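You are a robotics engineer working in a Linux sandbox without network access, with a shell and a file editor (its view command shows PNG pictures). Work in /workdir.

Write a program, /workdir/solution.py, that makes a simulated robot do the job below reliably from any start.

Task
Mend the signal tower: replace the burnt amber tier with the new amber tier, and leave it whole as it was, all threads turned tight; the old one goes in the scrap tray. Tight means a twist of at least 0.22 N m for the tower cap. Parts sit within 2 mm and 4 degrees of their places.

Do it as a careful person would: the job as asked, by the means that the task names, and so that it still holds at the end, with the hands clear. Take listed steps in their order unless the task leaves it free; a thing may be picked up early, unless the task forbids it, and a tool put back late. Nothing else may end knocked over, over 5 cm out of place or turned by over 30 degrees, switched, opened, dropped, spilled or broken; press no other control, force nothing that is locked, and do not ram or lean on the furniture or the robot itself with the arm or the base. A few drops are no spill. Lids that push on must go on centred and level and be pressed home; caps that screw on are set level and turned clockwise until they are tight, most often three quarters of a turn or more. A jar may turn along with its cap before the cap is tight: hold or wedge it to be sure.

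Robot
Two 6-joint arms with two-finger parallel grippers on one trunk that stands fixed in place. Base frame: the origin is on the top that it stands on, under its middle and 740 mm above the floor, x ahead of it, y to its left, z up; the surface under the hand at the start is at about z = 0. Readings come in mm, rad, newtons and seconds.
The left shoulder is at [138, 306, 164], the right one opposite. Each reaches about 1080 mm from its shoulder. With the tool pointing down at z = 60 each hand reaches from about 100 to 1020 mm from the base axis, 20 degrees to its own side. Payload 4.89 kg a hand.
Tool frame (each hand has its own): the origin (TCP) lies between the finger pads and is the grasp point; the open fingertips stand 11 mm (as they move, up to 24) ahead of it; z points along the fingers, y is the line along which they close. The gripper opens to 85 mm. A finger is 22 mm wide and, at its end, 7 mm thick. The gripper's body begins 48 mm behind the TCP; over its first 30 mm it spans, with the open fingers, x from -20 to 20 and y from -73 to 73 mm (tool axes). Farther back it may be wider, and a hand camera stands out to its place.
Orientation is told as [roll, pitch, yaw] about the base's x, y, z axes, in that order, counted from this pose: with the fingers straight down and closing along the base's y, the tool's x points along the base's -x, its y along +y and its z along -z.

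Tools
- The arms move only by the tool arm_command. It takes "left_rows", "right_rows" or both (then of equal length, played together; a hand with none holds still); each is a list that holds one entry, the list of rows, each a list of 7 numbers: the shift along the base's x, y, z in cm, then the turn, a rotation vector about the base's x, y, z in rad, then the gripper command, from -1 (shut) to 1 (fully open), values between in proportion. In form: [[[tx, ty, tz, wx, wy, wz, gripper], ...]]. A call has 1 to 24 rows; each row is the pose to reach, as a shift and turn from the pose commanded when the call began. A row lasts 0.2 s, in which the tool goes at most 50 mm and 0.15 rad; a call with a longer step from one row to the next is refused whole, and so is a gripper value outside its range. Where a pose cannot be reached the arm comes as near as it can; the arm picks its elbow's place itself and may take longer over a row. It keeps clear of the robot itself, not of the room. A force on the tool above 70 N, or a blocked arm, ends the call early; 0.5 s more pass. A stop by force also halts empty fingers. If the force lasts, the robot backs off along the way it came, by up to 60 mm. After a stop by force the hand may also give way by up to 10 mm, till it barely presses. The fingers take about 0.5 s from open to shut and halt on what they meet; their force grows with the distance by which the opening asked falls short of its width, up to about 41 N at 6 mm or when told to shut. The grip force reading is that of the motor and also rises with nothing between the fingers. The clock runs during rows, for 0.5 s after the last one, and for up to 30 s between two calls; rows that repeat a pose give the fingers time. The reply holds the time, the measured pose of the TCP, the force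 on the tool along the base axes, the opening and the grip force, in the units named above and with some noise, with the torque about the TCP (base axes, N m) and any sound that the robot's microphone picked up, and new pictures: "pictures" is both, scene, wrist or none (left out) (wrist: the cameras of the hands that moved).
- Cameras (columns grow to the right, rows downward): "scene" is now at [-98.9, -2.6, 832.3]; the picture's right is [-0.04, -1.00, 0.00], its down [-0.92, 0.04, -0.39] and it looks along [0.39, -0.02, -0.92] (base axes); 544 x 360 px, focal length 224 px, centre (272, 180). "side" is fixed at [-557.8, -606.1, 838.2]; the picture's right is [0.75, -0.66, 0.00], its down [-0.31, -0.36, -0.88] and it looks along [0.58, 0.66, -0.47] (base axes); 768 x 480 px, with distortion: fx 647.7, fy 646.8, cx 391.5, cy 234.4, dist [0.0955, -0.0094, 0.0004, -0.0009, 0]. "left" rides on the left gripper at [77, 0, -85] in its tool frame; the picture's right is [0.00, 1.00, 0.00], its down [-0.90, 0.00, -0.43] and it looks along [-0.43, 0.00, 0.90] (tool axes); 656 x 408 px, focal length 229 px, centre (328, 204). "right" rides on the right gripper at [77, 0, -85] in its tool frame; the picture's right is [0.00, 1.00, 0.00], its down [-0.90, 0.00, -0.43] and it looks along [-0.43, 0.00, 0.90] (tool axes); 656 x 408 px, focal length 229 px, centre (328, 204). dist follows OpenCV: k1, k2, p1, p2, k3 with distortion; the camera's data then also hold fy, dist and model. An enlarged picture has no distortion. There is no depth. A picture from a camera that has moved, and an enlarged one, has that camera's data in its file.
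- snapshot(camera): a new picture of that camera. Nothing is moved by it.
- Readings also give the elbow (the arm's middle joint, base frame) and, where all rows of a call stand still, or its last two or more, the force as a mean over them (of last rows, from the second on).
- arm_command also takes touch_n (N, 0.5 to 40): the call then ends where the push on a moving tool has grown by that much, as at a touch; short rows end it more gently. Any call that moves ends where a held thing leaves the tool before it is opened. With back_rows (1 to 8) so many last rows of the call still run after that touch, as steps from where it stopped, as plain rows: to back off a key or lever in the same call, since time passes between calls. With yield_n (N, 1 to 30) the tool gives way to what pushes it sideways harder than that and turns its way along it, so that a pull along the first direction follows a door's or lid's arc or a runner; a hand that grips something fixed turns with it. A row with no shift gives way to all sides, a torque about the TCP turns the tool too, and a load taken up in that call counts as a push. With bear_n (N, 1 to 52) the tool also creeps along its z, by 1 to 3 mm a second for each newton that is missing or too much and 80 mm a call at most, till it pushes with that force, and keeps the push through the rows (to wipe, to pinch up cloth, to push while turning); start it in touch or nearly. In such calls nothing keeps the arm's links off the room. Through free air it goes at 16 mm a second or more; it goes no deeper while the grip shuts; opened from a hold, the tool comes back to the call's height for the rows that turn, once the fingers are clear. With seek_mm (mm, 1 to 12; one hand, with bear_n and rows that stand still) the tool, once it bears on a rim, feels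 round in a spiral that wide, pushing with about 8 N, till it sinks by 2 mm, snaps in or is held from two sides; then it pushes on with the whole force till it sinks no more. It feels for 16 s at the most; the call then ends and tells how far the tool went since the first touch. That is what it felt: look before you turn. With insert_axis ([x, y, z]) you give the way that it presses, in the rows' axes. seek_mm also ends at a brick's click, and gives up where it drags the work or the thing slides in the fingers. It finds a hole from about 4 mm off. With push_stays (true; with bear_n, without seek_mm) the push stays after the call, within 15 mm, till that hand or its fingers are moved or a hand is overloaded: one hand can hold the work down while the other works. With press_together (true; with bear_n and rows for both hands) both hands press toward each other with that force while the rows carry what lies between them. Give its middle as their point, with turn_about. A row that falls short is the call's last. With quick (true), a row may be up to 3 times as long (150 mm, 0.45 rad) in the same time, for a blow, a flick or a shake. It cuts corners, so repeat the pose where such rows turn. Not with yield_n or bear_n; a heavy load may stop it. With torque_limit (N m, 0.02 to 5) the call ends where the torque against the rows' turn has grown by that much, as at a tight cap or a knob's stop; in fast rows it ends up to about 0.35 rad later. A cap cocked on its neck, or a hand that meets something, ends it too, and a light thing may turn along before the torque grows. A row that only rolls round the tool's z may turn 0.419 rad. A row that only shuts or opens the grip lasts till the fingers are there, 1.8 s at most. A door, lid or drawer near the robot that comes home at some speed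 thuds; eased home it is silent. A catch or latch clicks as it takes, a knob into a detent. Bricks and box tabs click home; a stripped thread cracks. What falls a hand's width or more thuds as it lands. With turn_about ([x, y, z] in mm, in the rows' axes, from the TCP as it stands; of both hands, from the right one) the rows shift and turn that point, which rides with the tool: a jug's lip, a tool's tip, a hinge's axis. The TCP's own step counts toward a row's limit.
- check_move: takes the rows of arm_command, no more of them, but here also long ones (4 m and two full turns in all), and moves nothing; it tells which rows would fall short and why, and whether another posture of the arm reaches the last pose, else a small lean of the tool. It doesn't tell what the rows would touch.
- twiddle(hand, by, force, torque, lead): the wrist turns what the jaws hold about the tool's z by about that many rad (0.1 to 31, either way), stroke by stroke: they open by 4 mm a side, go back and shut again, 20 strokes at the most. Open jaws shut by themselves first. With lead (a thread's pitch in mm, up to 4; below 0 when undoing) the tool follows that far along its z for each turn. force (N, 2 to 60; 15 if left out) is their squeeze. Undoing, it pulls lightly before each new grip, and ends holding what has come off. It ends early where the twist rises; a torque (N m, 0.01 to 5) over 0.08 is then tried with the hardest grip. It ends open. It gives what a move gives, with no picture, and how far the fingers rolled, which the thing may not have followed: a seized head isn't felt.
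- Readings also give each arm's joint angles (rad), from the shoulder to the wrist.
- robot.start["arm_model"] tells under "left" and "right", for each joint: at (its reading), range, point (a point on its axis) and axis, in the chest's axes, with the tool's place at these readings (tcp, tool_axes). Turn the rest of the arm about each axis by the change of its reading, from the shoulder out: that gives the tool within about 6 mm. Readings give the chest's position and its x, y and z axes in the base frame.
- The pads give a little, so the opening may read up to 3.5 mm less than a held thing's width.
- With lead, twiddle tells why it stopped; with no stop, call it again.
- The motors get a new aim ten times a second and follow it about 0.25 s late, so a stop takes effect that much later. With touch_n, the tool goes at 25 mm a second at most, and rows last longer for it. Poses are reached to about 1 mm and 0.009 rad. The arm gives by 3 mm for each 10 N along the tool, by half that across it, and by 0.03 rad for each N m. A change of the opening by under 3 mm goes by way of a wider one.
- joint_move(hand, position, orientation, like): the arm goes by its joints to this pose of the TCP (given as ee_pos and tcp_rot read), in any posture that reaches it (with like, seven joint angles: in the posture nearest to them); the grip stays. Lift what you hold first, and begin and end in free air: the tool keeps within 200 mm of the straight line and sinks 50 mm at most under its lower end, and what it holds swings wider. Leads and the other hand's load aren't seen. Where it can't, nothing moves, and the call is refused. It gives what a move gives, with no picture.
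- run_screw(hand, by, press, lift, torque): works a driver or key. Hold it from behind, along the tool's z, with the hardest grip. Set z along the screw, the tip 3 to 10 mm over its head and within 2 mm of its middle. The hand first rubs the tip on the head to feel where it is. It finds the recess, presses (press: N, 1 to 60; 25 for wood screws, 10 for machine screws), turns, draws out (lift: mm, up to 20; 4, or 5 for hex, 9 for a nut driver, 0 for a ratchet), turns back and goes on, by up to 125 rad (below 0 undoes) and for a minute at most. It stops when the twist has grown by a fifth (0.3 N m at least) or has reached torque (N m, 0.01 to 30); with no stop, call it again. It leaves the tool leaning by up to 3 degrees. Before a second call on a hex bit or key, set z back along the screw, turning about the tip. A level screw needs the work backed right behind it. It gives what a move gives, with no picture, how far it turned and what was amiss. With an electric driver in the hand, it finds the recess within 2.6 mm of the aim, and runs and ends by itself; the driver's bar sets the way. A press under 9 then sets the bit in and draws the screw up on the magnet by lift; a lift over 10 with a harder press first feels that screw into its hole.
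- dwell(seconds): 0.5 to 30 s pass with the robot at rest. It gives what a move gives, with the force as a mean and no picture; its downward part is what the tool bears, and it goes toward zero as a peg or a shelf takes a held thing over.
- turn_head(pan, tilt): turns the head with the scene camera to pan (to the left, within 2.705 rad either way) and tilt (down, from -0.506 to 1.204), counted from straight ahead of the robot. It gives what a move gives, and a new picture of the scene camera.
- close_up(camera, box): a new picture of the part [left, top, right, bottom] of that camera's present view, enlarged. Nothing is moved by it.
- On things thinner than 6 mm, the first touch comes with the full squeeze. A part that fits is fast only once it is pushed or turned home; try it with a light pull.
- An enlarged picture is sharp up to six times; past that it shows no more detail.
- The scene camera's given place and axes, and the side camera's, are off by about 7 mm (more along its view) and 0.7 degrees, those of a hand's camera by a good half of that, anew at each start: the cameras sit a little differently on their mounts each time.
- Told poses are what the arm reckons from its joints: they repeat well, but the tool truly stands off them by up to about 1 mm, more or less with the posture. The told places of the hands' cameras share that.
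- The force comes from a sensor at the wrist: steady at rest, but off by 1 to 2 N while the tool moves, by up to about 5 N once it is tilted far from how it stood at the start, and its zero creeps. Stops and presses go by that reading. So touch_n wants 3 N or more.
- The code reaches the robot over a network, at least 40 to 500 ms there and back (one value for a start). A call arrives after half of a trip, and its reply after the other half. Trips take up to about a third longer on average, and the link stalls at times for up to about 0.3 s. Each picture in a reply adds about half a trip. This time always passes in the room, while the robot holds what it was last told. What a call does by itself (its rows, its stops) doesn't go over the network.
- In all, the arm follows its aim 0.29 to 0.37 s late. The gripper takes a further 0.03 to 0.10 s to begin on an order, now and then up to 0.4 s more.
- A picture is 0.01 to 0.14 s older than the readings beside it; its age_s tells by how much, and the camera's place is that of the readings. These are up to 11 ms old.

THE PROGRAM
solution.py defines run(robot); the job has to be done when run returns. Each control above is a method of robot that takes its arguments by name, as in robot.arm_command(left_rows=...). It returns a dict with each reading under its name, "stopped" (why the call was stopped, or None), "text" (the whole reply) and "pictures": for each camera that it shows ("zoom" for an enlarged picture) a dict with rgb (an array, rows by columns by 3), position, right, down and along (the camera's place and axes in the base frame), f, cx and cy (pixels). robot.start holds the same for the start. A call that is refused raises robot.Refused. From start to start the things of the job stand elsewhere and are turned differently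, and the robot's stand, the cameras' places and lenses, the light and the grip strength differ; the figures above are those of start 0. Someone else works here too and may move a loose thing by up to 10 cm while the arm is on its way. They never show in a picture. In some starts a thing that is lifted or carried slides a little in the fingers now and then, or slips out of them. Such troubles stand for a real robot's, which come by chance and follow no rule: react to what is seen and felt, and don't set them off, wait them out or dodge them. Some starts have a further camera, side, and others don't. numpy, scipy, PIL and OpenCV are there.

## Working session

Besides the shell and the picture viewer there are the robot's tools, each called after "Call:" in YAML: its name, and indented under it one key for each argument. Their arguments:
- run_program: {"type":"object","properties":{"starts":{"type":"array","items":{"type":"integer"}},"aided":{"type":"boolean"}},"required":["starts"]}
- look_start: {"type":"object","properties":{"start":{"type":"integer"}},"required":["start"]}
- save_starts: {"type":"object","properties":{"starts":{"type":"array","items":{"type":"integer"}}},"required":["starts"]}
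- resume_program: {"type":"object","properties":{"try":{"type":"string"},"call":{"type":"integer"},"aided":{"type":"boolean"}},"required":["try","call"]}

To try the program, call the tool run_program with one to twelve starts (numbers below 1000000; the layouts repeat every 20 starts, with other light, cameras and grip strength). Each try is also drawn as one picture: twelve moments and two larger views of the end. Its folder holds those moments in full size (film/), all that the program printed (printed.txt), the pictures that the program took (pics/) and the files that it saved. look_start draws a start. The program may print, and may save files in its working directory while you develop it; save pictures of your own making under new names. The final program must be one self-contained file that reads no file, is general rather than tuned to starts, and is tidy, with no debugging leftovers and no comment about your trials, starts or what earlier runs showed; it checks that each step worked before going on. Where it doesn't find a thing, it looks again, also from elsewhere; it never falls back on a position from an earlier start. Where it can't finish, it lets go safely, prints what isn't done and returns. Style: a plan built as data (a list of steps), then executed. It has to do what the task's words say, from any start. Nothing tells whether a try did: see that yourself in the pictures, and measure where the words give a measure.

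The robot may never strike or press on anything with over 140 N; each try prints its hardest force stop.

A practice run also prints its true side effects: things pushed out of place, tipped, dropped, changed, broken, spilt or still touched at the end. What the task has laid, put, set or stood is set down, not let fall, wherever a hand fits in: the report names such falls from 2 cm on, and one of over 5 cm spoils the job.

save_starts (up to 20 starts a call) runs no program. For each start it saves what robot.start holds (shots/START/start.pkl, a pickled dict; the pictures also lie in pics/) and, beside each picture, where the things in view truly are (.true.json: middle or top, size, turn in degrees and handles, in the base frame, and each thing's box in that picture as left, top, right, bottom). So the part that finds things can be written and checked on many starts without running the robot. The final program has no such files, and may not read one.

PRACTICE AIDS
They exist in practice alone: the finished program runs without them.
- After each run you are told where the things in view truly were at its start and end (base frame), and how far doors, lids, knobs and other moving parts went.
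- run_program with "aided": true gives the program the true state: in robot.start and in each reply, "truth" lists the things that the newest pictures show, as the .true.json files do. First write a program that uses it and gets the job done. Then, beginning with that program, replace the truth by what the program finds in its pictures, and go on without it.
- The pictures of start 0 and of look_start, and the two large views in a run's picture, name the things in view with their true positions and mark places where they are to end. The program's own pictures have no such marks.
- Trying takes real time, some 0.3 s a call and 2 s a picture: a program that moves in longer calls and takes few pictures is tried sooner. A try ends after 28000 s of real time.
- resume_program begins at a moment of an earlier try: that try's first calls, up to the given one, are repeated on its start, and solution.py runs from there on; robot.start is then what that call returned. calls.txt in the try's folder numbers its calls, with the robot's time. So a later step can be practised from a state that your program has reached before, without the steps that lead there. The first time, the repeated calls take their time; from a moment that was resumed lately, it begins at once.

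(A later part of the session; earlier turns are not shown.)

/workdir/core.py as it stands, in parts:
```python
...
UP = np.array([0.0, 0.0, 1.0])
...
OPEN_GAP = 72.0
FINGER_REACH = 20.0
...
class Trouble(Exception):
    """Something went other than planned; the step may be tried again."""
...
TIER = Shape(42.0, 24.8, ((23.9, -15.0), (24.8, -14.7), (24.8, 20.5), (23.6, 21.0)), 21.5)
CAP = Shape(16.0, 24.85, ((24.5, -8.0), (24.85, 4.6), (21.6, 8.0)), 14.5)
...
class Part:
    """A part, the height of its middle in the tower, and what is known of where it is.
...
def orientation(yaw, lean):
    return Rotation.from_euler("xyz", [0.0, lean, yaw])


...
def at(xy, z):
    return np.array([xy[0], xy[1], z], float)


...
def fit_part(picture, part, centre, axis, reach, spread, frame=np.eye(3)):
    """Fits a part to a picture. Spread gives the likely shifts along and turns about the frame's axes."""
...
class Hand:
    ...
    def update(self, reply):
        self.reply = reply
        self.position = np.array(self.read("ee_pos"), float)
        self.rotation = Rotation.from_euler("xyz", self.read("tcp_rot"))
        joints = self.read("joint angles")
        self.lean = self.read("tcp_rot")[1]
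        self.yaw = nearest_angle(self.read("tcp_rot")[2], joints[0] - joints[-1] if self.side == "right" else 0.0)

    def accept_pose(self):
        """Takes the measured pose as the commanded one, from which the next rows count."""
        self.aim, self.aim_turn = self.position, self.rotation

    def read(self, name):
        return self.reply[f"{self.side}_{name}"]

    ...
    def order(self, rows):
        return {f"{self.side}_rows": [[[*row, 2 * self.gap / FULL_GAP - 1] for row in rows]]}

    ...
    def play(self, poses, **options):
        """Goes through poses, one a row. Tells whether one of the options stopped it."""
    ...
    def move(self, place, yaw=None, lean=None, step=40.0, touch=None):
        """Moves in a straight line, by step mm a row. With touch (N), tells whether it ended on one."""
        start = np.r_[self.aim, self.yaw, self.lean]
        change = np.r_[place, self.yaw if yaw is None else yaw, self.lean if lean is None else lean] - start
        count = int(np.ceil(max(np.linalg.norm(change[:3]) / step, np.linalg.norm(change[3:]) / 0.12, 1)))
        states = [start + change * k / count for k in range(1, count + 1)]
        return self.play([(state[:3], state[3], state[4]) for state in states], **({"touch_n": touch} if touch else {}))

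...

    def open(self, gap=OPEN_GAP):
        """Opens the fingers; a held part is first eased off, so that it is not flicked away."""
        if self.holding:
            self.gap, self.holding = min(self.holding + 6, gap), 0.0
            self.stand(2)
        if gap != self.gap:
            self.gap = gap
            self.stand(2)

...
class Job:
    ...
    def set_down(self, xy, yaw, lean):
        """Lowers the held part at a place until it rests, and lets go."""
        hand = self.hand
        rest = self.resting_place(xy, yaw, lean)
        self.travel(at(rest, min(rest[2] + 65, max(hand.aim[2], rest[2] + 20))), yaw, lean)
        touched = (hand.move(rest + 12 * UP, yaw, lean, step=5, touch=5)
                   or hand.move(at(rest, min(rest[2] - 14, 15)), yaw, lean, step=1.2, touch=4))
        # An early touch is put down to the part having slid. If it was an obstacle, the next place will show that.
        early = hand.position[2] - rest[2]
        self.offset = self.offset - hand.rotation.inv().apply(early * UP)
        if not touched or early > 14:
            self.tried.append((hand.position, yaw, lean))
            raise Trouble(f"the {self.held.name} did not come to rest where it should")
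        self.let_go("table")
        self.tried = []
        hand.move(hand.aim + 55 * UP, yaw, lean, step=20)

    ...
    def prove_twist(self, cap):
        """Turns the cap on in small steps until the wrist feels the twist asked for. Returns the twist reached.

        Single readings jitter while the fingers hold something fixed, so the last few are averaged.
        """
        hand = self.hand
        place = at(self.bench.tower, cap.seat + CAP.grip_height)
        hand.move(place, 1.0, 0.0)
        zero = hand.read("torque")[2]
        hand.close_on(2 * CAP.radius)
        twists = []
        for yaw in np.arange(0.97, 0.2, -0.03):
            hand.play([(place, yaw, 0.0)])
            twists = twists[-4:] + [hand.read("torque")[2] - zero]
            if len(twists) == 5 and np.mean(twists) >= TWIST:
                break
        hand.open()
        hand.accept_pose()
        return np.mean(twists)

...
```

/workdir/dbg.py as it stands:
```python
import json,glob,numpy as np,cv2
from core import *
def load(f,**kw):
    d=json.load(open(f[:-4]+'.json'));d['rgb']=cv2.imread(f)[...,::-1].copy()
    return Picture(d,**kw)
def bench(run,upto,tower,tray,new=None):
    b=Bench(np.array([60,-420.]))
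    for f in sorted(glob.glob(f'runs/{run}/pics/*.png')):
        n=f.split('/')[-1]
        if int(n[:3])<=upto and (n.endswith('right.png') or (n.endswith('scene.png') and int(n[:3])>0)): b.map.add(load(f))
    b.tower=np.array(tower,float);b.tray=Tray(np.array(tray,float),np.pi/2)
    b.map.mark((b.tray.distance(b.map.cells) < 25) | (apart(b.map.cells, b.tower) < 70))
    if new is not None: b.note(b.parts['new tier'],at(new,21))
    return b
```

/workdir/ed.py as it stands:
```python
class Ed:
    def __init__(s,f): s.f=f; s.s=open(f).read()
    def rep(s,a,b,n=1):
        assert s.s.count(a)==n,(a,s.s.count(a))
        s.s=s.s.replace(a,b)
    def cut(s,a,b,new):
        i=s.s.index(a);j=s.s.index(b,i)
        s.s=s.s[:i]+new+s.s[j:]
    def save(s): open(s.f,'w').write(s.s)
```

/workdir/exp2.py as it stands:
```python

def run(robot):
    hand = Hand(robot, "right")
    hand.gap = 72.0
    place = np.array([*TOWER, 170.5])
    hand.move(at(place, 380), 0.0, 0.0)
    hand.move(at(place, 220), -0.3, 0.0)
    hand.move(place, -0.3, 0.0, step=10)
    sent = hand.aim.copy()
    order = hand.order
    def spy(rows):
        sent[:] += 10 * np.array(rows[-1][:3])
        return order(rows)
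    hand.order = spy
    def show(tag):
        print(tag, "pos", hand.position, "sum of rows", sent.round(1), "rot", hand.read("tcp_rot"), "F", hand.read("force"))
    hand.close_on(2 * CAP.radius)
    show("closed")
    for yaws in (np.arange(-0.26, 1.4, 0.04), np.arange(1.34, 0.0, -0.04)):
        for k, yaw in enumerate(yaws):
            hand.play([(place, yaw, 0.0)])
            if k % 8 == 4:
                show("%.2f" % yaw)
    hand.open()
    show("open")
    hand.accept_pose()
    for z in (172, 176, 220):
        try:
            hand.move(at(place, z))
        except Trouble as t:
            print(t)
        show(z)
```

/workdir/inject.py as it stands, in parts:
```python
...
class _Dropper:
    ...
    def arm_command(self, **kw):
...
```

Call:
resume_program:
  try: "030_start220"
  call: 162

```text
start 220: the program ran to its end; ended at 582 s after 85 calls; force stops 0; side effects: none; picture: runs/032_start220/film.png
truly, at the start (base frame, mm): green tier middle [275.0, 150.0, 55.0], turned -90.0 degrees; new amber tier middle [205.0, 266.0, 21.0], turned -96.0 degrees; red tier middle [275.0, 150.0, 127.0], turned -90.0 degrees; tower cap middle [275.0, 150.0, 156.0], turned -90.0 degrees; burnt amber tier middle [275.0, 150.0, 91.0], turned -90.0 degrees; scrap tray top [280.0, -100.0, 4.0], turned -90.0 degrees; parts bin middle [600.0, 740.0, 63.0], turned -92.0 degrees; scrap tray middle [280.0, -100.0, 18.0], turned -90.0 degrees; leaflet middle [451.0, 282.0, 133.0], turned -98.0 degrees
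truly, at the end (base frame, mm): green tier middle [275.0, 150.0, 55.0], turned -90.0 degrees; new amber tier middle [275.0, 150.0, 91.0], turned -96.0 degrees; red tier middle [274.0, 150.0, 127.0], turned -90.0 degrees; tower cap middle [275.0, 150.0, 156.0], turned 152.0 degrees; burnt amber tier middle [281.0, -99.0, 25.0], turned -90.0 degrees; scrap tray top [280.0, -100.0, 4.0], turned -90.0 degrees; leaflet middle [451.0, 282.0, 133.0], turned -98.0 degrees; scrap tray middle [280.0, -100.0, 18.0], turned -90.0 degrees
closed pos [275.8 150.2 170.9] sum of rows [275.2 150.  170.4] rot [-0.002, 0.002, -0.305] F [-2.2, -2.9, 3.0]
-0.10 pos [274.8 150.4 170.2] sum of rows [274.5 149.7 170.5] rot [0.001, 0.0, -0.099] F [2.2, 4.3, 0.0]
0.22 pos [275.  150.6 170.5] sum of rows [274.8 148.7 170.7] rot [-0.002, -0.002, 0.225] F [-0.6, 5.7, 0.9]
0.54 pos [274.9 150.5 170.4] sum of rows [274.9 147.4 170.9] rot [0.002, -0.002, 0.543] F [0.8, 12.3, 0.3]
0.86 pos [274.9 150.4 170.5] sum of rows [275.2 146.3 171. ] rot [0.002, -0.001, 0.859] F [0.1, 17.8, 0.1]
1.18 pos [274.8 150.1 170.7] sum of rows [275.6 145.5 170.7] rot [-0.002, 0.0, 1.182] F [0.8, 18.7, 0.1]
1.18 pos [274.7 150.  170.7] sum of rows [276.2 145.4 170.1] rot [0.0, 0.004, 1.182] F [-2.2, 18.5, -0.2]
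0.86 pos [274.5 150.  170.6] sum of rows [277.  145.4 169.8] rot [0.002, 0.0, 0.86] F [-5.3, 17.3, 0.4]
0.54 pos [274.6 150.  170.7] sum of rows [278.  145.4 169.5] rot [0.001, 0.001, 0.546] F [-8.0, 21.5, -0.4]
0.22 pos [274.4 150.3 170.6] sum of rows [279.1 145.1 169. ] rot [-0.002, 0.003, 0.222] F [-12.2, 17.8, 3.0]
open pos [274.3 150.4 170. ] sum of rows [280.  144.6 169.1] rot [0.002, 0.003, 0.03] F [-0.5, 0.0, -0.3]
the arm could not reach its aim
172 pos [279.9 143.7 170.9] sum of rows [280.7 144.2 171.1] rot [-0.023, -0.005, -0.005] F [-0.9, 0.1, -0.2]
176 pos [275.5 150.1 175.6] sum of rows [275.8 150.5 176.2] rot [0.002, -0.005, -0.005] F [-0.5, 0.1, -0.2]
220 pos [275.8 150.2 219.4] sum of rows [275.6 150.5 220.3] rot [0.003, -0.005, -0.005] F [-0.4, 0.3, -0.5]
```

```bash
cd /workdir && python - <<'EOF'
from ed import Ed
e=Ed('core.py')
e.rep('''    def open(self, gap=OPEN_GAP):''','''    def roll(self, angle):
        """Turns about the vertical. The place is not corrected, as that would strain a hand that grips something fixed."""
        self.update(self.robot.arm_command(**self.order([[0.0] * 5 + [angle]] * 2)))
        self.aim_turn = orientation(angle, 0.0) * self.aim_turn
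        if self.reply["stopped"]:
            self.accept_pose()
            raise Trouble(self.reply["stopped"])

    def open(self, gap=OPEN_GAP):''')
e.rep('''        place = at(self.bench.tower, cap.seat + CAP.grip_height)
        hand.move(place, 1.0, 0.0)
''','''        hand.move(at(self.bench.tower, cap.seat + CAP.grip_height), 1.0, 0.0)
''')
e.rep('''        for yaw in np.arange(0.97, 0.2, -0.03):
            hand.play([(place, yaw, 0.0)])
''','''        for _ in range(26):
            hand.roll(-0.03)
''')
e.rep('''        hand.open()
        hand.accept_pose()
''','''        hand.open()
''')
e.save()
s=open('exp2.py').read()
s=s.replace('''    for yaws in (np.arange(-0.26, 1.4, 0.04), np.arange(1.34, 0.0, -0.04)):
        for k, yaw in enumerate(yaws):
            hand.play([(place, yaw, 0.0)])
            if k % 8 == 4:
                show("%.2f" % yaw)''','''    for step in (0.04, -0.04):
        for k in range(36):
            hand.roll(step)
            if k % 12 == 11:
                show(k)''').replace("    hand.accept_pose()\n","").replace("(172, 176, 220)","(220,)")
open('exp2.py','w').write(s)
EOF
(cat core.py exp2.py; echo "TOWER = (275.0, 150.0)") > solution.py; grep -n "def prove_twist" -A19 core.py
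```

```text
1276:    def prove_twist(self, cap):
1277-        """Turns the cap on in small steps until the wrist feels the twist asked for. Returns the twist reached.
1278-
1279-        Single readings jitter while the fingers hold something fixed, so the last few are averaged.
1280-        """
1281-        hand = self.hand
1282-        hand.move(at(self.bench.tower, cap.seat + CAP.grip_height), 1.0, 0.0)
1283-        zero = hand.read("torque")[2]
1284-        hand.close_on(2 * CAP.radius)
1285-        twists = []
1286-        for _ in range(26):
1287-            hand.roll(-0.03)
1288-            twists = twists[-4:] + [hand.read("torque")[2] - zero]
1289-            if len(twists) == 5 and np.mean(twists) >= TWIST:
1290-                break
1291-        hand.open()
1292-        return np.mean(twists)
1293-
1294-    def free_hand(self):
1295-        """Leaves the hand empty, open and raised. What it still holds is set down on the table."""
```

Call:
resume_program:
  try: "030_start220"
  call: 162

```text
start 220: the program ran to its end; ended at 575 s after 79 calls; force stops 0; side effects: none; picture: runs/033_start220/film.png
truly, at the start (base frame, mm): green tier middle [275.0, 150.0, 55.0], turned -90.0 degrees; new amber tier middle [205.0, 266.0, 21.0], turned -96.0 degrees; red tier middle [275.0, 150.0, 127.0], turned -90.0 degrees; tower cap middle [275.0, 150.0, 156.0], turned -90.0 degrees; burnt amber tier middle [275.0, 150.0, 91.0], turned -90.0 degrees; scrap tray top [280.0, -100.0, 4.0], turned -90.0 degrees; parts bin middle [600.0, 740.0, 63.0], turned -92.0 degrees; scrap tray middle [280.0, -100.0, 18.0], turned -90.0 degrees; leaflet middle [451.0, 282.0, 133.0], turned -98.0 degrees
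truly, at the end (base frame, mm): green tier middle [275.0, 150.0, 55.0], turned -90.0 degrees; new amber tier middle [275.0, 150.0, 91.0], turned -96.0 degrees; red tier middle [275.0, 150.0, 127.0], turned -90.0 degrees; tower cap middle [275.0, 150.0, 156.0], turned 159.0 degrees; burnt amber tier middle [281.0, -99.0, 25.0], turned -90.0 degrees; scrap tray top [280.0, -100.0, 4.0], turned -90.0 degrees; leaflet middle [451.0, 282.0, 133.0], turned -98.0 degrees; scrap tray middle [280.0, -100.0, 18.0], turned -90.0 degrees
closed pos [275.8 150.2 170.9] sum of rows [275.2 150.  170.4] rot [-0.002, 0.002, -0.305] F [-2.2, -2.9, 3.0]
11 pos [275.9 150.6 170.1] sum of rows [275.2 150.  170.4] rot [0.002, -0.004, 0.164] F [-1.4, 4.4, 0.4]
23 pos [275.6 150.8 170. ] sum of rows [275.2 150.  170.4] rot [-0.003, -0.005, 0.653] F [-1.7, 5.4, 0.3]
35 pos [275.4 150.9 170.1] sum of rows [275.2 150.  170.4] rot [-0.003, -0.007, 1.134] F [-1.7, 3.5, -0.1]
11 pos [275.7 150.8 170. ] sum of rows [275.2 150.  170.4] rot [-0.007, -0.003, 0.658] F [-1.7, 5.9, -0.4]
23 pos [275.8 150.5 169.9] sum of rows [275.2 150.  170.4] rot [-0.007, -0.005, 0.19] F [-1.4, 4.9, -0.4]
35 pos [275.2 150.2 169.9] sum of rows [275.2 150.  170.4] rot [-0.002, 0.0, -0.288] F [0.4, 4.8, -0.1]
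open pos [275.2 150.  170.8] sum of rows [275.2 150.  170.4] rot [0.0, 0.002, -0.3] F [-0.5, 0.0, -0.2]
220 pos [275.3 149.9 220.1] sum of rows [275. 150. 220.] rot [0.0, 0.002, -0.3] F [-0.7, 0.0, -0.8]
```

```bash
cd /workdir && cp core.py core_v7.py && cp core.py solution.py && python -c "import solution" && awk 'length>130' solution.py | wc -l; md5sum solution.py
```

```text
0
d7326105e5df9f7b254017dbaaaeec9c  solution.py
```

Call:
run_program:
  starts: [222,223,224,225,226,227,228,229,230,231,232,233]

```text
start 222: the program ran to its end; ended at 473 s after 158 calls; force stops 0; side effects: none; picture: runs/034_start222/film.png
truly, at the start (base frame, mm): green tier middle [225.0, 0.0, 55.0], turned -90.0 degrees; new amber tier middle [236.0, 89.0, 21.0], turned -57.0 degrees; red tier middle [225.0, 0.0, 127.0], turned -90.0 degrees; tower cap middle [225.0, 0.0, 156.0], turned -90.0 degrees; burnt amber tier middle [225.0, 0.0, 91.0], turned -90.0 degrees; scrap tray top [230.0, -250.0, 4.0], turned -90.0 degrees; leaflet middle [501.0, 150.0, 133.0], turned -81.0 degrees
truly, at the end (base frame, mm): green tier middle [225.0, 0.0, 55.0], turned -90.0 degrees; new amber tier middle [225.0, 0.0, 91.0], turned 18.0 degrees; red tier middle [225.0, 1.0, 127.0], turned -106.0 degrees; tower cap middle [225.0, 0.0, 156.0], turned 86.0 degrees; burnt amber tier middle [230.0, -248.0, 25.0], turned -90.0 degrees; scrap tray top [230.0, -250.0, 4.0], turned -90.0 degrees; scrap tray middle [230.0, -250.0, 18.0], turned -90.0 degrees
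The cap bears a twist of 0.62 N m.
The tower is mended and the burnt tier is in the scrap tray.

start 223: the program ran to its end; ended at 552 s after 201 calls; force stops 0; side effects: none; picture: runs/034_start223/film.png
truly, at the start (base frame, mm): green tier middle [225.0, 50.0, 55.0], turned -90.0 degrees; new amber tier middle [299.0, 138.0, 21.0], turned -170.0 degrees; red tier middle [225.0, 50.0, 127.0], turned -90.0 degrees; tower cap middle [225.0, 50.0, 156.0], turned -90.0 degrees; burnt amber tier middle [225.0, 50.0, 91.0], turned -90.0 degrees; scrap tray top [230.0, -200.0, 4.0], turned -90.0 degrees; leaflet middle [504.0, 231.0, 133.0], turned -109.0 degrees
truly, at the end (base frame, mm): green tier middle [225.0, 50.0, 55.0], turned -90.0 degrees; new amber tier middle [225.0, 50.0, 91.0], turned -171.0 degrees; red tier middle [225.0, 50.0, 127.0], turned -62.0 degrees; tower cap middle [225.0, 50.0, 156.0], turned -169.0 degrees; burnt amber tier middle [230.0, -200.0, 25.0], turned -90.0 degrees; scrap tray top [230.0, -200.0, 4.0], turned -90.0 degrees; scrap tray middle [230.0, -200.0, 18.0], turned -90.0 degrees
Trouble with the red tier: the red tier did not come to rest where it should.
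Trouble while freeing the hand: the part slipped out of the fingers.
Trouble with the red tier: the part slipped out of the fingers.
The cap bears a twist of 0.43 N m.
The tower is mended and the burnt tier is in the scrap tray.

start 224: the program ran to its end; ended at 468 s after 169 calls; force stops 0; side effects: none; picture: runs/034_start224/film.png
truly, at the start (base frame, mm): green tier middle [225.0, 100.0, 55.0], turned -90.0 degrees; new amber tier middle [8.0, 255.0, 21.0], turned 149.0 degrees; red tier middle [225.0, 100.0, 127.0], turned -90.0 degrees; tower cap middle [225.0, 100.0, 156.0], turned -90.0 degrees; burnt amber tier middle [225.0, 100.0, 91.0], turned -90.0 degrees; scrap tray top [230.0, -150.0, 4.0], turned -90.0 degrees; parts bin middle [550.0, 690.0, 63.0], turned -92.0 degrees; leaflet middle [537.0, 288.0, 133.0], turned -91.0 degrees
truly, at the end (base frame, mm): green tier middle [225.0, 100.0, 55.0], turned -90.0 degrees; new amber tier middle [225.0, 100.0, 91.0], turned 150.0 degrees; red tier middle [225.0, 100.0, 127.0], turned -90.0 degrees; tower cap middle [225.0, 100.0, 156.0], turned 150.0 degrees; burnt amber tier middle [230.0, -150.0, 25.0], turned -90.0 degrees; scrap tray top [230.0, -150.0, 4.0], turned -90.0 degrees; scrap tray middle [230.0, -150.0, 18.0], turned -90.0 degrees
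The cap bears a twist of 0.65 N m.
The tower is mended and the burnt tier is in the scrap tray.

start 225: the program ran to its end; ended at 485 s after 157 calls; force stops 0; side effects: none; picture: runs/034_start225/film.png
truly, at the start (base frame, mm): green tier middle [325.0, 100.0, 55.0], turned -90.0 degrees; new amber tier middle [266.0, -10.0, 21.0], turned -42.0 degrees; red tier middle [325.0, 100.0, 127.0], turned -90.0 degrees; tower cap middle [325.0, 100.0, 156.0], turned -90.0 degrees; burnt amber tier middle [325.0, 100.0, 91.0], turned -90.0 degrees; scrap tray top [330.0, -150.0, 4.0], turned -90.0 degrees; leaflet middle [611.0, 337.0, 133.0], turned -70.0 degrees; scrap tray middle [330.0, -150.0, 18.0], turned -90.0 degrees
truly, at the end (base frame, mm): green tier middle [325.0, 100.0, 55.0], turned -90.0 degrees; new amber tier middle [324.0, 100.0, 91.0], turned 18.0 degrees; red tier middle [325.0, 100.0, 127.0], turned -90.0 degrees; tower cap middle [325.0, 100.0, 156.0], turned 81.0 degrees; burnt amber tier middle [330.0, -149.0, 25.0], turned -90.0 degrees; scrap tray top [330.0, -150.0, 4.0], turned -90.0 degrees; scrap tray middle [330.0, -150.0, 18.0], turned -90.0 degrees
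The cap bears a twist of 0.35 N m.
The tower is mended and the burnt tier is in the scrap tray.

start 226: the program ran to its end; ended at 438 s after 153 calls; force stops 0; side effects: none; picture: runs/034_start226/film.png
truly, at the start (base frame, mm): green tier middle [325.0, 150.0, 55.0], turned -90.0 degrees; new amber tier middle [280.0, 45.0, 21.0], turned -57.0 degrees; red tier middle [325.0, 150.0, 127.0], turned -90.0 degrees; tower cap middle [325.0, 150.0, 156.0], turned -90.0 degrees; burnt amber tier middle [325.0, 150.0, 91.0], turned -90.0 degrees; scrap tray top [330.0, -100.0, 4.0], turned -90.0 degrees; leaflet middle [596.0, 384.0, 133.0], turned -81.0 degrees; scrap tray middle [330.0, -100.0, 18.0], turned -90.0 degrees
truly, at the end (base frame, mm): green tier middle [325.0, 150.0, 55.0], turned -90.0 degrees; new amber tier middle [325.0, 151.0, 91.0], turned 2.0 degrees; red tier middle [325.0, 150.0, 127.0], turned -90.0 degrees; tower cap middle [325.0, 150.0, 156.0], turned 95.0 degrees; burnt amber tier middle [329.0, -101.0, 25.0], turned -90.0 degrees; scrap tray top [330.0, -100.0, 4.0], turned -90.0 degrees; scrap tray middle [330.0, -100.0, 18.0], turned -90.0 degrees
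The cap bears a twist of 0.46 N m.
The tower is mended and the burnt tier is in the scrap tray.

start 227: the program ran to its end; ended at 473 s after 152 calls; force stops 0; side effects: none; picture: runs/034_start227/film.png
truly, at the start (base frame, mm): green tier middle [275.0, 0.0, 55.0], turned -90.0 degrees; new amber tier middle [210.0, 211.0, 21.0], turned 34.0 degrees; red tier middle [275.0, 0.0, 127.0], turned -90.0 degrees; tower cap middle [275.0, 0.0, 156.0], turned -90.0 degrees; burnt amber tier middle [275.0, 0.0, 91.0], turned -90.0 degrees; scrap tray top [280.0, -250.0, 4.0], turned -90.0 degrees; leaflet middle [527.0, 230.0, 133.0], turned -99.0 degrees; scrap tray middle [280.0, -250.0, 18.0], turned -90.0 degrees
truly, at the end (base frame, mm): green tier middle [275.0, 0.0, 55.0], turned -89.0 degrees; new amber tier middle [275.0, 0.0, 91.0], turned 34.0 degrees; red tier middle [275.0, 0.0, 127.0], turned -90.0 degrees; tower cap middle [275.0, 0.0, 156.0], turned 83.0 degrees; burnt amber tier middle [280.0, -251.0, 25.0], turned -89.0 degrees; scrap tray top [280.0, -250.0, 4.0], turned -90.0 degrees; scrap tray middle [280.0, -250.0, 18.0], turned -90.0 degrees
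The cap bears a twist of 0.35 N m.
The tower is mended and the burnt tier is in the scrap tray.

start 228: the program ran to its end; ended at 582 s after 249 calls; force stops 0; side effects: none; picture: runs/034_start228/film.png
truly, at the start (base frame, mm): green tier middle [325.0, 50.0, 55.0], turned -90.0 degrees; new amber tier middle [485.0, 244.0, 21.0], turned 87.0 degrees; red tier middle [325.0, 50.0, 127.0], turned -90.0 degrees; tower cap middle [325.0, 50.0, 156.0], turned -90.0 degrees; burnt amber tier middle [325.0, 50.0, 91.0], turned -90.0 degrees; scrap tray top [330.0, -200.0, 4.0], turned -90.0 degrees; leaflet middle [654.0, 254.0, 133.0], turned -85.0 degrees; scrap tray middle [330.0, -200.0, 18.0], turned -90.0 degrees
truly, at the end (base frame, mm): green tier middle [325.0, 50.0, 55.0], turned -91.0 degrees; new amber tier middle [325.0, 50.0, 91.0], turned 90.0 degrees; red tier middle [325.0, 50.0, 127.0], turned 104.0 degrees; tower cap middle [325.0, 50.0, 156.0], turned 138.0 degrees; burnt amber tier middle [330.0, -200.0, 25.0], turned -91.0 degrees; scrap tray top [330.0, -200.0, 4.0], turned -90.0 degrees; scrap tray middle [330.0, -200.0, 18.0], turned -90.0 degrees
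Trouble with the red tier: the part slipped out of the fingers.
Trouble with the red tier: the part slipped out of the fingers.
Trouble with the red tier: the part slipped out of the fingers.
The cap bears a twist of 0.37 N m.
The tower is mended and the burnt tier is in the scrap tray.

start 229: the program ran to its end; ended at 482 s after 157 calls; force stops 0; side effects: none; picture: runs/034_start229/film.png
truly, at the start (base frame, mm): green tier middle [275.0, 100.0, 55.0], turned -90.0 degrees; new amber tier middle [401.0, 186.0, 21.0], turned -132.0 degrees; red tier middle [275.0, 100.0, 127.0], turned -90.0 degrees; tower cap middle [275.0, 100.0, 156.0], turned -90.0 degrees; burnt amber tier middle [275.0, 100.0, 91.0], turned -90.0 degrees; scrap tray top [280.0, -150.0, 4.0], turned -90.0 degrees; leaflet middle [608.0, 293.0, 133.0], turned -86.0 degrees; scrap tray middle [280.0, -150.0, 18.0], turned -90.0 degrees
truly, at the end (base frame, mm): green tier middle [275.0, 100.0, 55.0], turned -90.0 degrees; new amber tier middle [275.0, 100.0, 91.0], turned -132.0 degrees; red tier middle [275.0, 100.0, 127.0], turned -90.0 degrees; tower cap middle [275.0, 100.0, 156.0], turned 86.0 degrees; burnt amber tier middle [280.0, -150.0, 25.0], turned -90.0 degrees; scrap tray top [280.0, -150.0, 4.0], turned -90.0 degrees; scrap tray middle [280.0, -150.0, 18.0], turned -90.0 degrees
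The cap bears a twist of 0.83 N m.
The tower is mended and the burnt tier is in the scrap tray.

start 230: the program ran to its end; ended at 477 s after 167 calls; force stops 0; side effects: none; picture: runs/034_start230/film.png
truly, at the start (base frame, mm): green tier middle [275.0, 50.0, 55.0], turned -90.0 degrees; new amber tier middle [189.0, 103.0, 21.0], turned -60.0 degrees; red tier middle [275.0, 50.0, 127.0], turned -90.0 degrees; tower cap middle [275.0, 50.0, 156.0], turned -90.0 degrees; burnt amber tier middle [275.0, 50.0, 91.0], turned -90.0 degrees; scrap tray top [280.0, -200.0, 4.0], turned -90.0 degrees; leaflet middle [486.0, 315.0, 133.0], turned -105.0 degrees
truly, at the end (base frame, mm): green tier middle [275.0, 50.0, 55.0], turned -90.0 degrees; new amber tier middle [275.0, 50.0, 91.0], turned -60.0 degrees; red tier middle [275.0, 50.0, 127.0], turned -90.0 degrees; tower cap middle [275.0, 50.0, 156.0], turned 78.0 degrees; burnt amber tier middle [280.0, -200.0, 25.0], turned -90.0 degrees; scrap tray top [280.0, -200.0, 4.0], turned -90.0 degrees; scrap tray middle [280.0, -200.0, 18.0], turned -90.0 degrees
The cap bears a twist of 0.34 N m.
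The tower is mended and the burnt tier is in the scrap tray.

start 231: the program ran to its end; ended at 532 s after 204 calls; force stops 0; side effects: none; picture: runs/034_start231/film.png
truly, at the start (base frame, mm): green tier middle [325.0, 0.0, 55.0], turned -90.0 degrees; new amber tier middle [407.0, 255.0, 21.0], turned -147.0 degrees; red tier middle [325.0, 0.0, 127.0], turned -90.0 degrees; tower cap middle [325.0, 0.0, 156.0], turned -90.0 degrees; burnt amber tier middle [325.0, 0.0, 91.0], turned -90.0 degrees; scrap tray top [330.0, -250.0, 4.0], turned -90.0 degrees; leaflet middle [616.0, 253.0, 133.0], turned -96.0 degrees; scrap tray middle [330.0, -250.0, 18.0], turned -90.0 degrees
truly, at the end (base frame, mm): green tier middle [325.0, 0.0, 55.0], turned -90.0 degrees; new amber tier middle [325.0, 0.0, 91.0], turned -150.0 degrees; red tier middle [325.0, 0.0, 127.0], turned -90.0 degrees; tower cap middle [325.0, 0.0, 156.0], turned 66.0 degrees; burnt amber tier middle [330.0, -250.0, 25.0], turned -90.0 degrees; scrap tray top [330.0, -250.0, 4.0], turned -90.0 degrees; scrap tray middle [330.0, -250.0, 18.0], turned -90.0 degrees
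Trouble with the burnt tier: the burnt tier did not come to rest where it should.
Trouble with the burnt tier: the burnt tier did not come to rest where it should.
The cap bears a twist of 0.64 N m.
The tower is mended and the burnt tier is in the scrap tray.

start 232: the program ran to its end; ended at 485 s after 161 calls; force stops 0; side effects: none; picture: runs/034_start232/film.png
truly, at the start (base frame, mm): green tier middle [275.0, 0.0, 55.0], turned -90.0 degrees; new amber tier middle [352.0, -116.0, 21.0], turned -105.0 degrees; red tier middle [275.0, 0.0, 127.0], turned -90.0 degrees; tower cap middle [275.0, 0.0, 156.0], turned -90.0 degrees; burnt amber tier middle [275.0, 0.0, 91.0], turned -90.0 degrees; scrap tray top [280.0, -250.0, 4.0], turned -90.0 degrees; leaflet middle [557.0, 189.0, 133.0], turned -77.0 degrees
truly, at the end (base frame, mm): green tier middle [275.0, 0.0, 55.0], turned -90.0 degrees; new amber tier middle [276.0, 0.0, 91.0], turned -150.0 degrees; red tier middle [275.0, 0.0, 127.0], turned -90.0 degrees; tower cap middle [275.0, 0.0, 156.0], turned -2.0 degrees; burnt amber tier middle [281.0, -249.0, 25.0], turned -90.0 degrees; scrap tray top [280.0, -250.0, 4.0], turned -90.0 degrees; scrap tray middle [280.0, -250.0, 18.0], turned -90.0 degrees
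The cap bears a twist of 0.67 N m.
The tower is mended and the burnt tier is in the scrap tray.

start 233: the program ran to its end; ended at 451 s after 151 calls; force stops 0; side effects: none; picture: runs/034_start233/film.png
truly, at the start (base frame, mm): green tier middle [325.0, 0.0, 55.0], turned -90.0 degrees; new amber tier middle [430.0, -2.0, 21.0], turned 86.0 degrees; red tier middle [325.0, 0.0, 127.0], turned -90.0 degrees; tower cap middle [325.0, 0.0, 156.0], turned -90.0 degrees; burnt amber tier middle [325.0, 0.0, 91.0], turned -90.0 degrees; scrap tray top [330.0, -250.0, 4.0], turned -90.0 degrees; scrap tray middle [330.0, -250.0, 18.0], turned -90.0 degrees; leaflet middle [598.0, 267.0, 133.0], turned -85.0 degrees
truly, at the end (base frame, mm): green tier middle [325.0, 0.0, 55.0], turned -91.0 degrees; new amber tier middle [325.0, 0.0, 91.0], turned 41.0 degrees; red tier middle [325.0, 0.0, 127.0], turned -90.0 degrees; tower cap middle [325.0, 0.0, 156.0], turned 81.0 degrees; burnt amber tier middle [330.0, -249.0, 25.0], turned -90.0 degrees; scrap tray top [330.0, -250.0, 4.0], turned -90.0 degrees; scrap tray middle [330.0, -250.0, 18.0], turned -90.0 degrees
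The cap bears a twist of 0.36 N m.
The tower is mended and the burnt tier is in the scrap tray.
```

View /workdir/runs/034_start231/film.png

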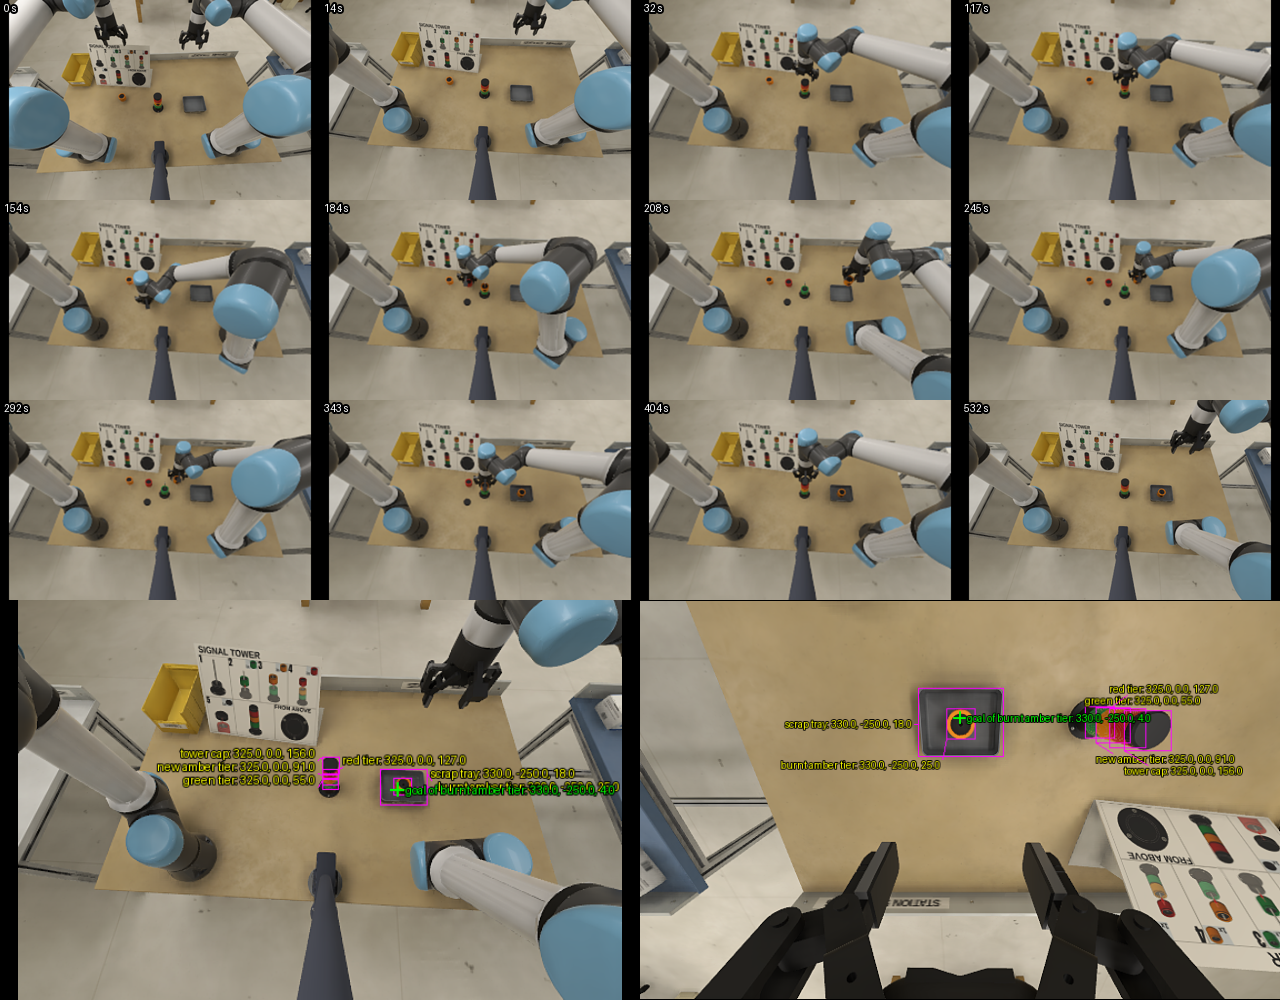

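View /workdir/runs/034_start228/film.png

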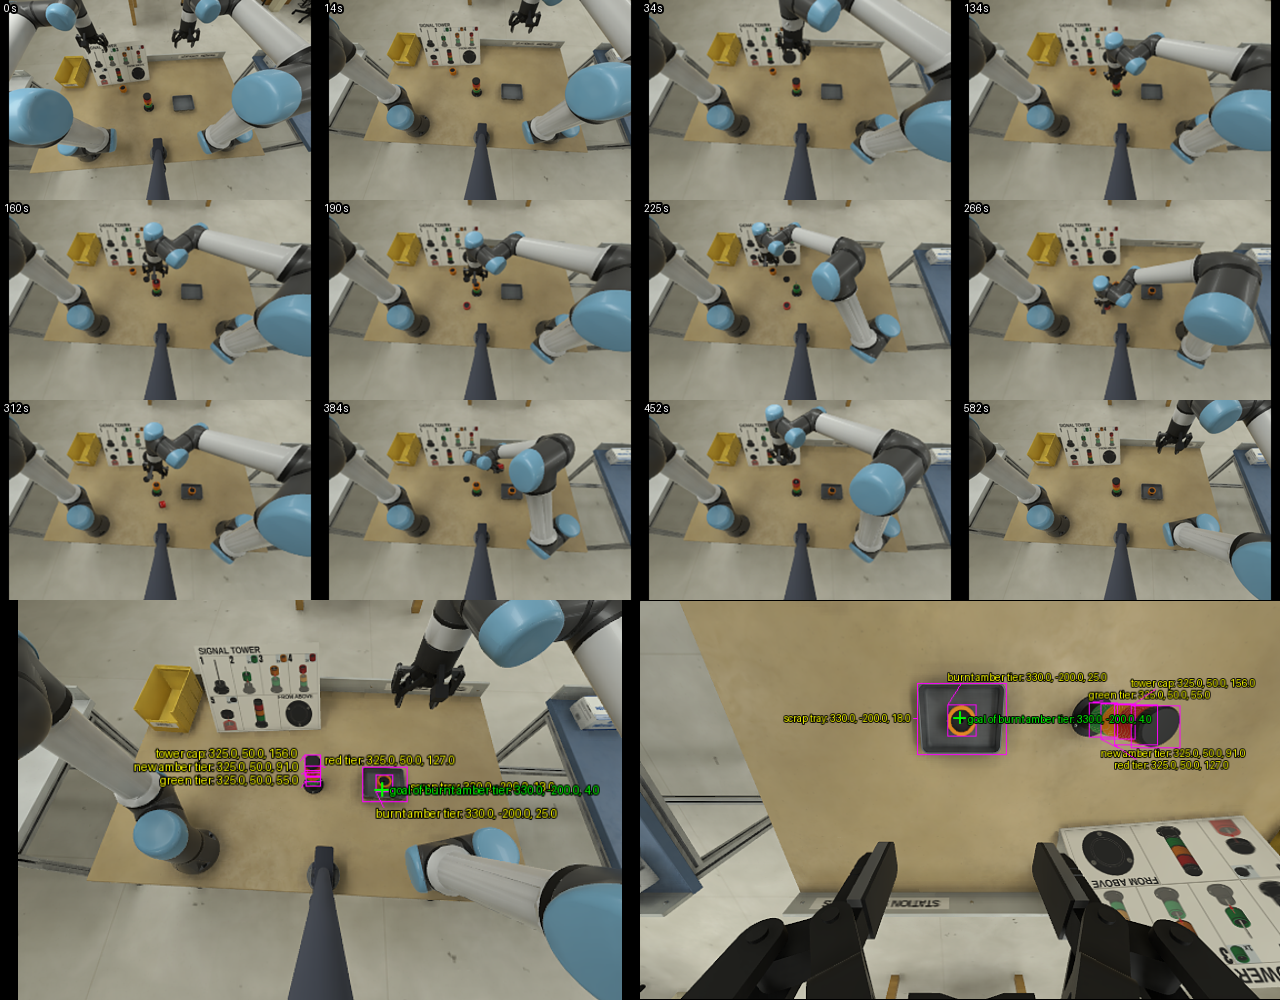

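View /workdir/runs/034_start223/film.png

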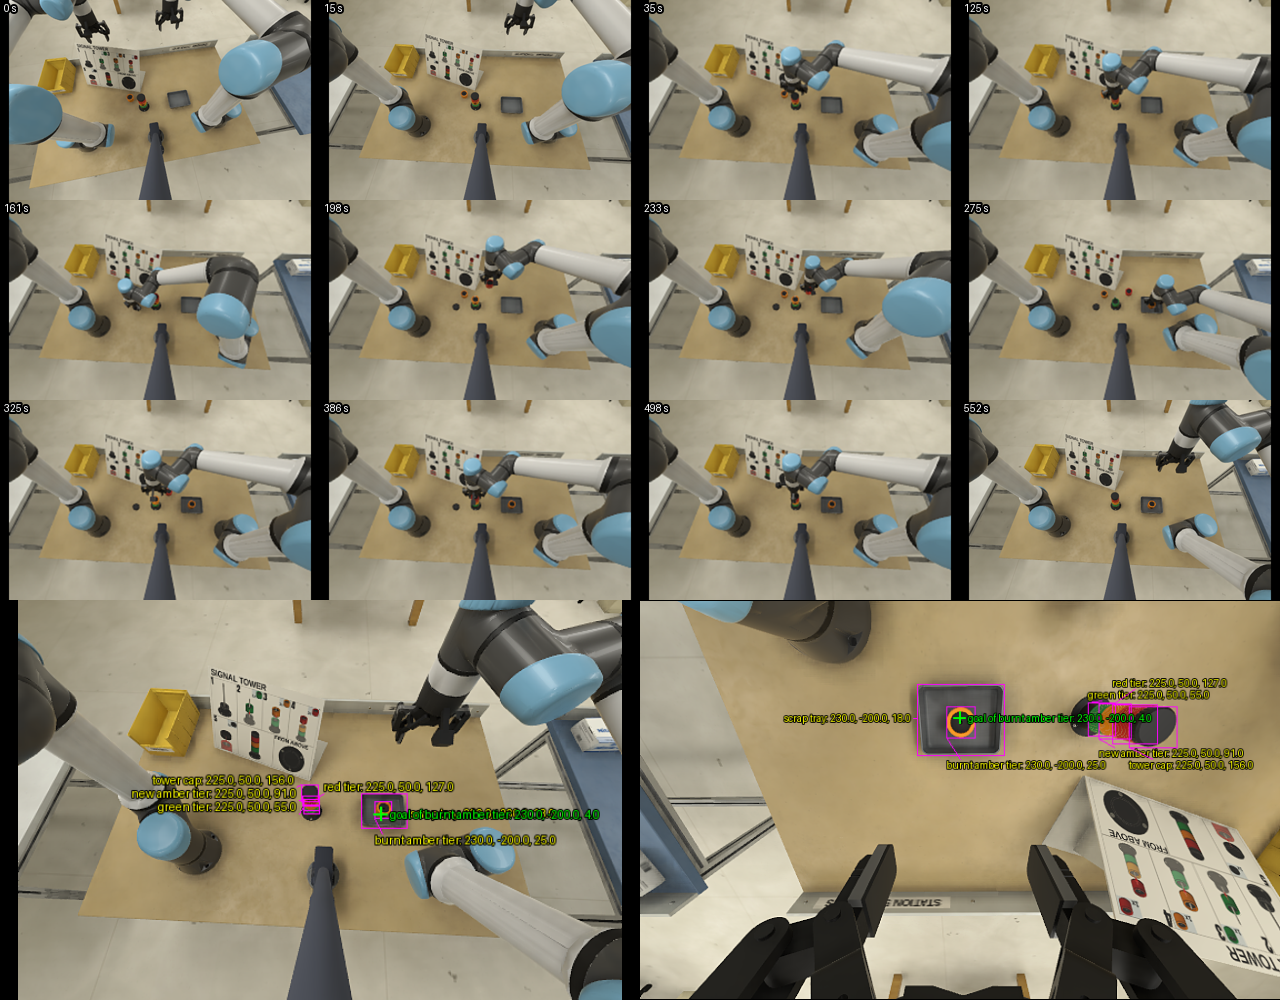

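```bash
cd /workdir && ls runs/034_start231/pics | grep png | tr '\n' ' '; sed -n 55,125p runs/034_start231/calls.txt | tr '\n' ';' | sed 's/arm_command/a/g'; md5sum solution.py core.py
```

```text
000_left.png 000_right.png 000_scene.png 000_side.png 006_scene.png 010_right.png 013_zoom.png 015_zoom.png 018_zoom.png 020_zoom.png 026_right.png 076_right.png 097_zoom.png 104_right.png 124_right.png 128_zoom.png 135_right.png 147_right.png 151_zoom.png 160_zoom.png 170_zoom.png 175_zoom.png 183_zoom.png 192_zoom.png 197_zoom.png 205_zoom.png 230_zoom.png 233_right.png 55 191.4 s a;56 192.6 s a;57 196.5 s a;58 198.0 s a;59 203.3 s a;60 206.0 s a;61 206.2 s snapshot;62 206.4 s check_move;63 207.7 s a;64 209.4 s a;65 212.4 s a;66 218.0 s a;67 220.7 s a;68 220.8 s check_move;69 223.2 s a;70 224.7 s a;71 227.8 s a;72 231.1 s a;73 232.4 s a;74 233.7 s a;75 235.3 s a;76 237.6 s a;77 237.8 s check_move;78 239.5 s a;79 239.6 s close_up;80 240.5 s check_move;81 243.9 s a;82 245.4 s a;83 247.5 s a;84 249.6 s a;85 249.8 s snapshot;86 250.0 s check_move;87 251.3 s a;88 253.0 s a;89 256.1 s a;90 261.7 s a;91 264.4 s a;92 264.5 s check_move;93 266.9 s a;94 268.4 s a;95 271.5 s a;96 274.0 s a;97 275.3 s a;98 276.6 s a;99 278.1 s a;100 280.5 s a;101 281.8 s a;102 283.5 s a;103 283.6 s snapshot;104 283.9 s check_move;105 285.6 s a;106 287.3 s a;107 287.4 s close_up;108 288.4 s check_move;109 291.7 s a;110 293.2 s a;111 295.3 s a;112 297.4 s a;113 297.6 s snapshot;114 297.8 s check_move;115 299.1 s a;116 300.8 s a;117 303.9 s a;118 307.1 s a;119 308.6 s a;120 309.9 s a;121 311.4 s a;122 313.4 s a;123 314.5 s a;124 314.6 s snapshot;125 314.8 s check_move;d7326105e5df9f7b254017dbaaaeec9c  solution.py
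d7326105e5df9f7b254017dbaaaeec9c  core.py
```

```bash
cd /workdir && python - <<'EOF'
import cv2,numpy as np
R='runs/034_start231/pics/'
ims=[cv2.resize(cv2.imread(R+n)[120:400,200:460],None,fx=2,fy=2,interpolation=cv2.INTER_CUBIC) for n in ('076_right.png','104_right.png','135_right.png')]
cv2.imwrite('m.png',np.hstack(ims))
from dbg import *
np.set_printoptions(precision=1,suppress=True)
part=Part('b',TIER,'amber',91)
for n in ('076_right.png','104_right.png','135_right.png'):
    p=load(R+n)
    tcp=p.origin+np.array([77,0,-85.])
    ms=[fit_part(p,part,tcp-(21.5+d)*UP,UP,14,(5,1,5,0,0.1,0)) for d in (0,6,12,18)]
    m=max(ms,key=lambda m:len(m.edges)); print(n,p.origin,m.centre-tcp,round(m.overlap,2))
EOF
```

```text
076_right.png [ 294.9 -243.6  303.5] [  6.1   0.2 -40.2] 0.82
104_right.png [ 287.2 -249.8  303.9] [  6.4   0.4 -37.1] 0.82
135_right.png [ 287.7 -250.3  303.8] [  6.2   0.7 -22.5] 0.79
```

View /workdir/m.png

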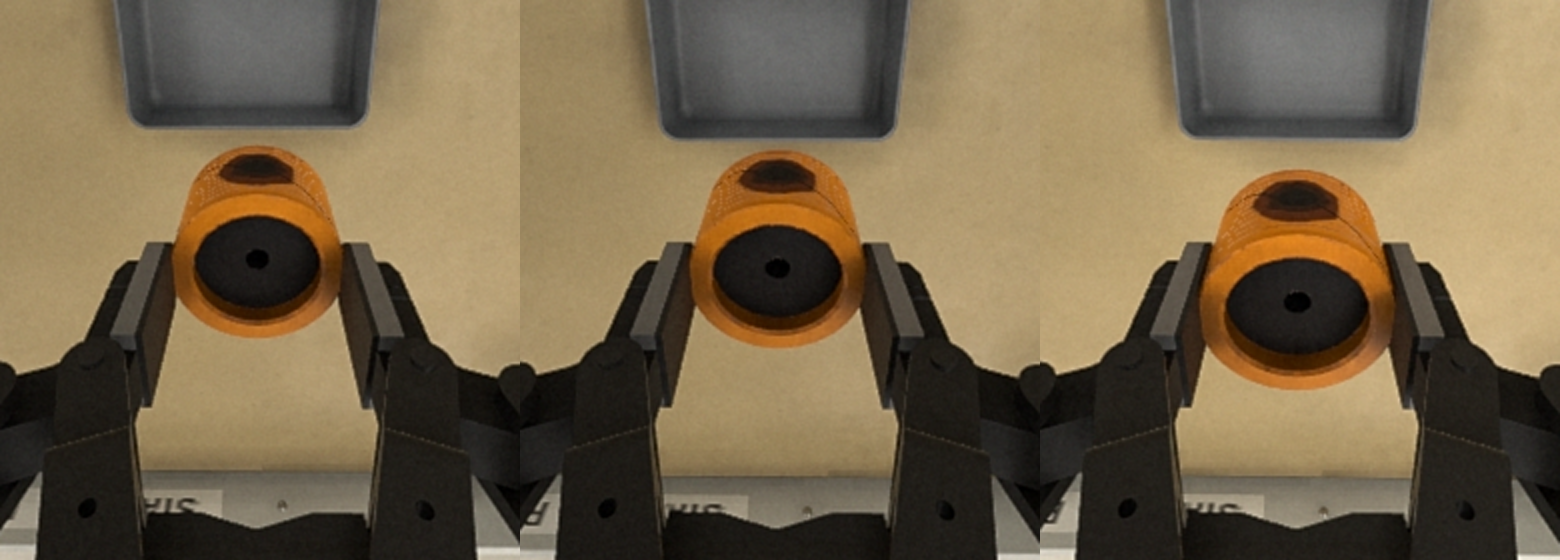

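```bash
cd /workdir && python - <<'EOF'
from ed import Ed
e=Ed('core.py')
e.rep('''        # An early touch is put down to the part having slid. If it was an obstacle, the next place will show that.
''','''        # A part that has slid in the fingers touches early, but by little more than their reach; beyond that it is an obstacle.
''')
e.rep('''        if not touched or early > 14:''','''        if not touched or early > FINGER_REACH + 3:''')
e.save()
EOF
awk 'length>130' core.py; grep -n "def set_down" -A18 core.py; cp core.py core_v8.py; cp core.py solution.py; python -c "import solution"; md5sum solution.py
```

```text
1096:    def set_down(self, xy, yaw, lean):
1097-        """Lowers the held part at a place until it rests, and lets go."""
1098-        hand = self.hand
1099-        rest = self.resting_place(xy, yaw, lean)
1100-        self.travel(at(rest, min(rest[2] + 65, max(hand.aim[2], rest[2] + 20))), yaw, lean)
1101-        touched = (hand.move(rest + 12 * UP, yaw, lean, step=5, touch=5)
1102-                   or hand.move(at(rest, min(rest[2] - 14, 15)), yaw, lean, step=1.2, touch=4))
1103-        # A part that has slid in the fingers touches early, but by little more than their reach; beyond that it is an obstacle.
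1104-        early = hand.position[2] - rest[2]
1105-        self.offset = self.offset - hand.rotation.inv().apply(early * UP)
1106-        if not touched or early > FINGER_REACH + 3:
1107-            self.tried.append((hand.position, yaw, lean))
1108-            raise Trouble(f"the {self.held.name} did not come to rest where it should")
1109-        self.let_go("table")
1110-        self.tried = []
1111-        hand.move(hand.aim + 55 * UP, yaw, lean, step=20)
1112-
1113-    # ---- taking parts
1114-
491c120f9de6b3bc06ae1e4d16c4cc3a  solution.py
```

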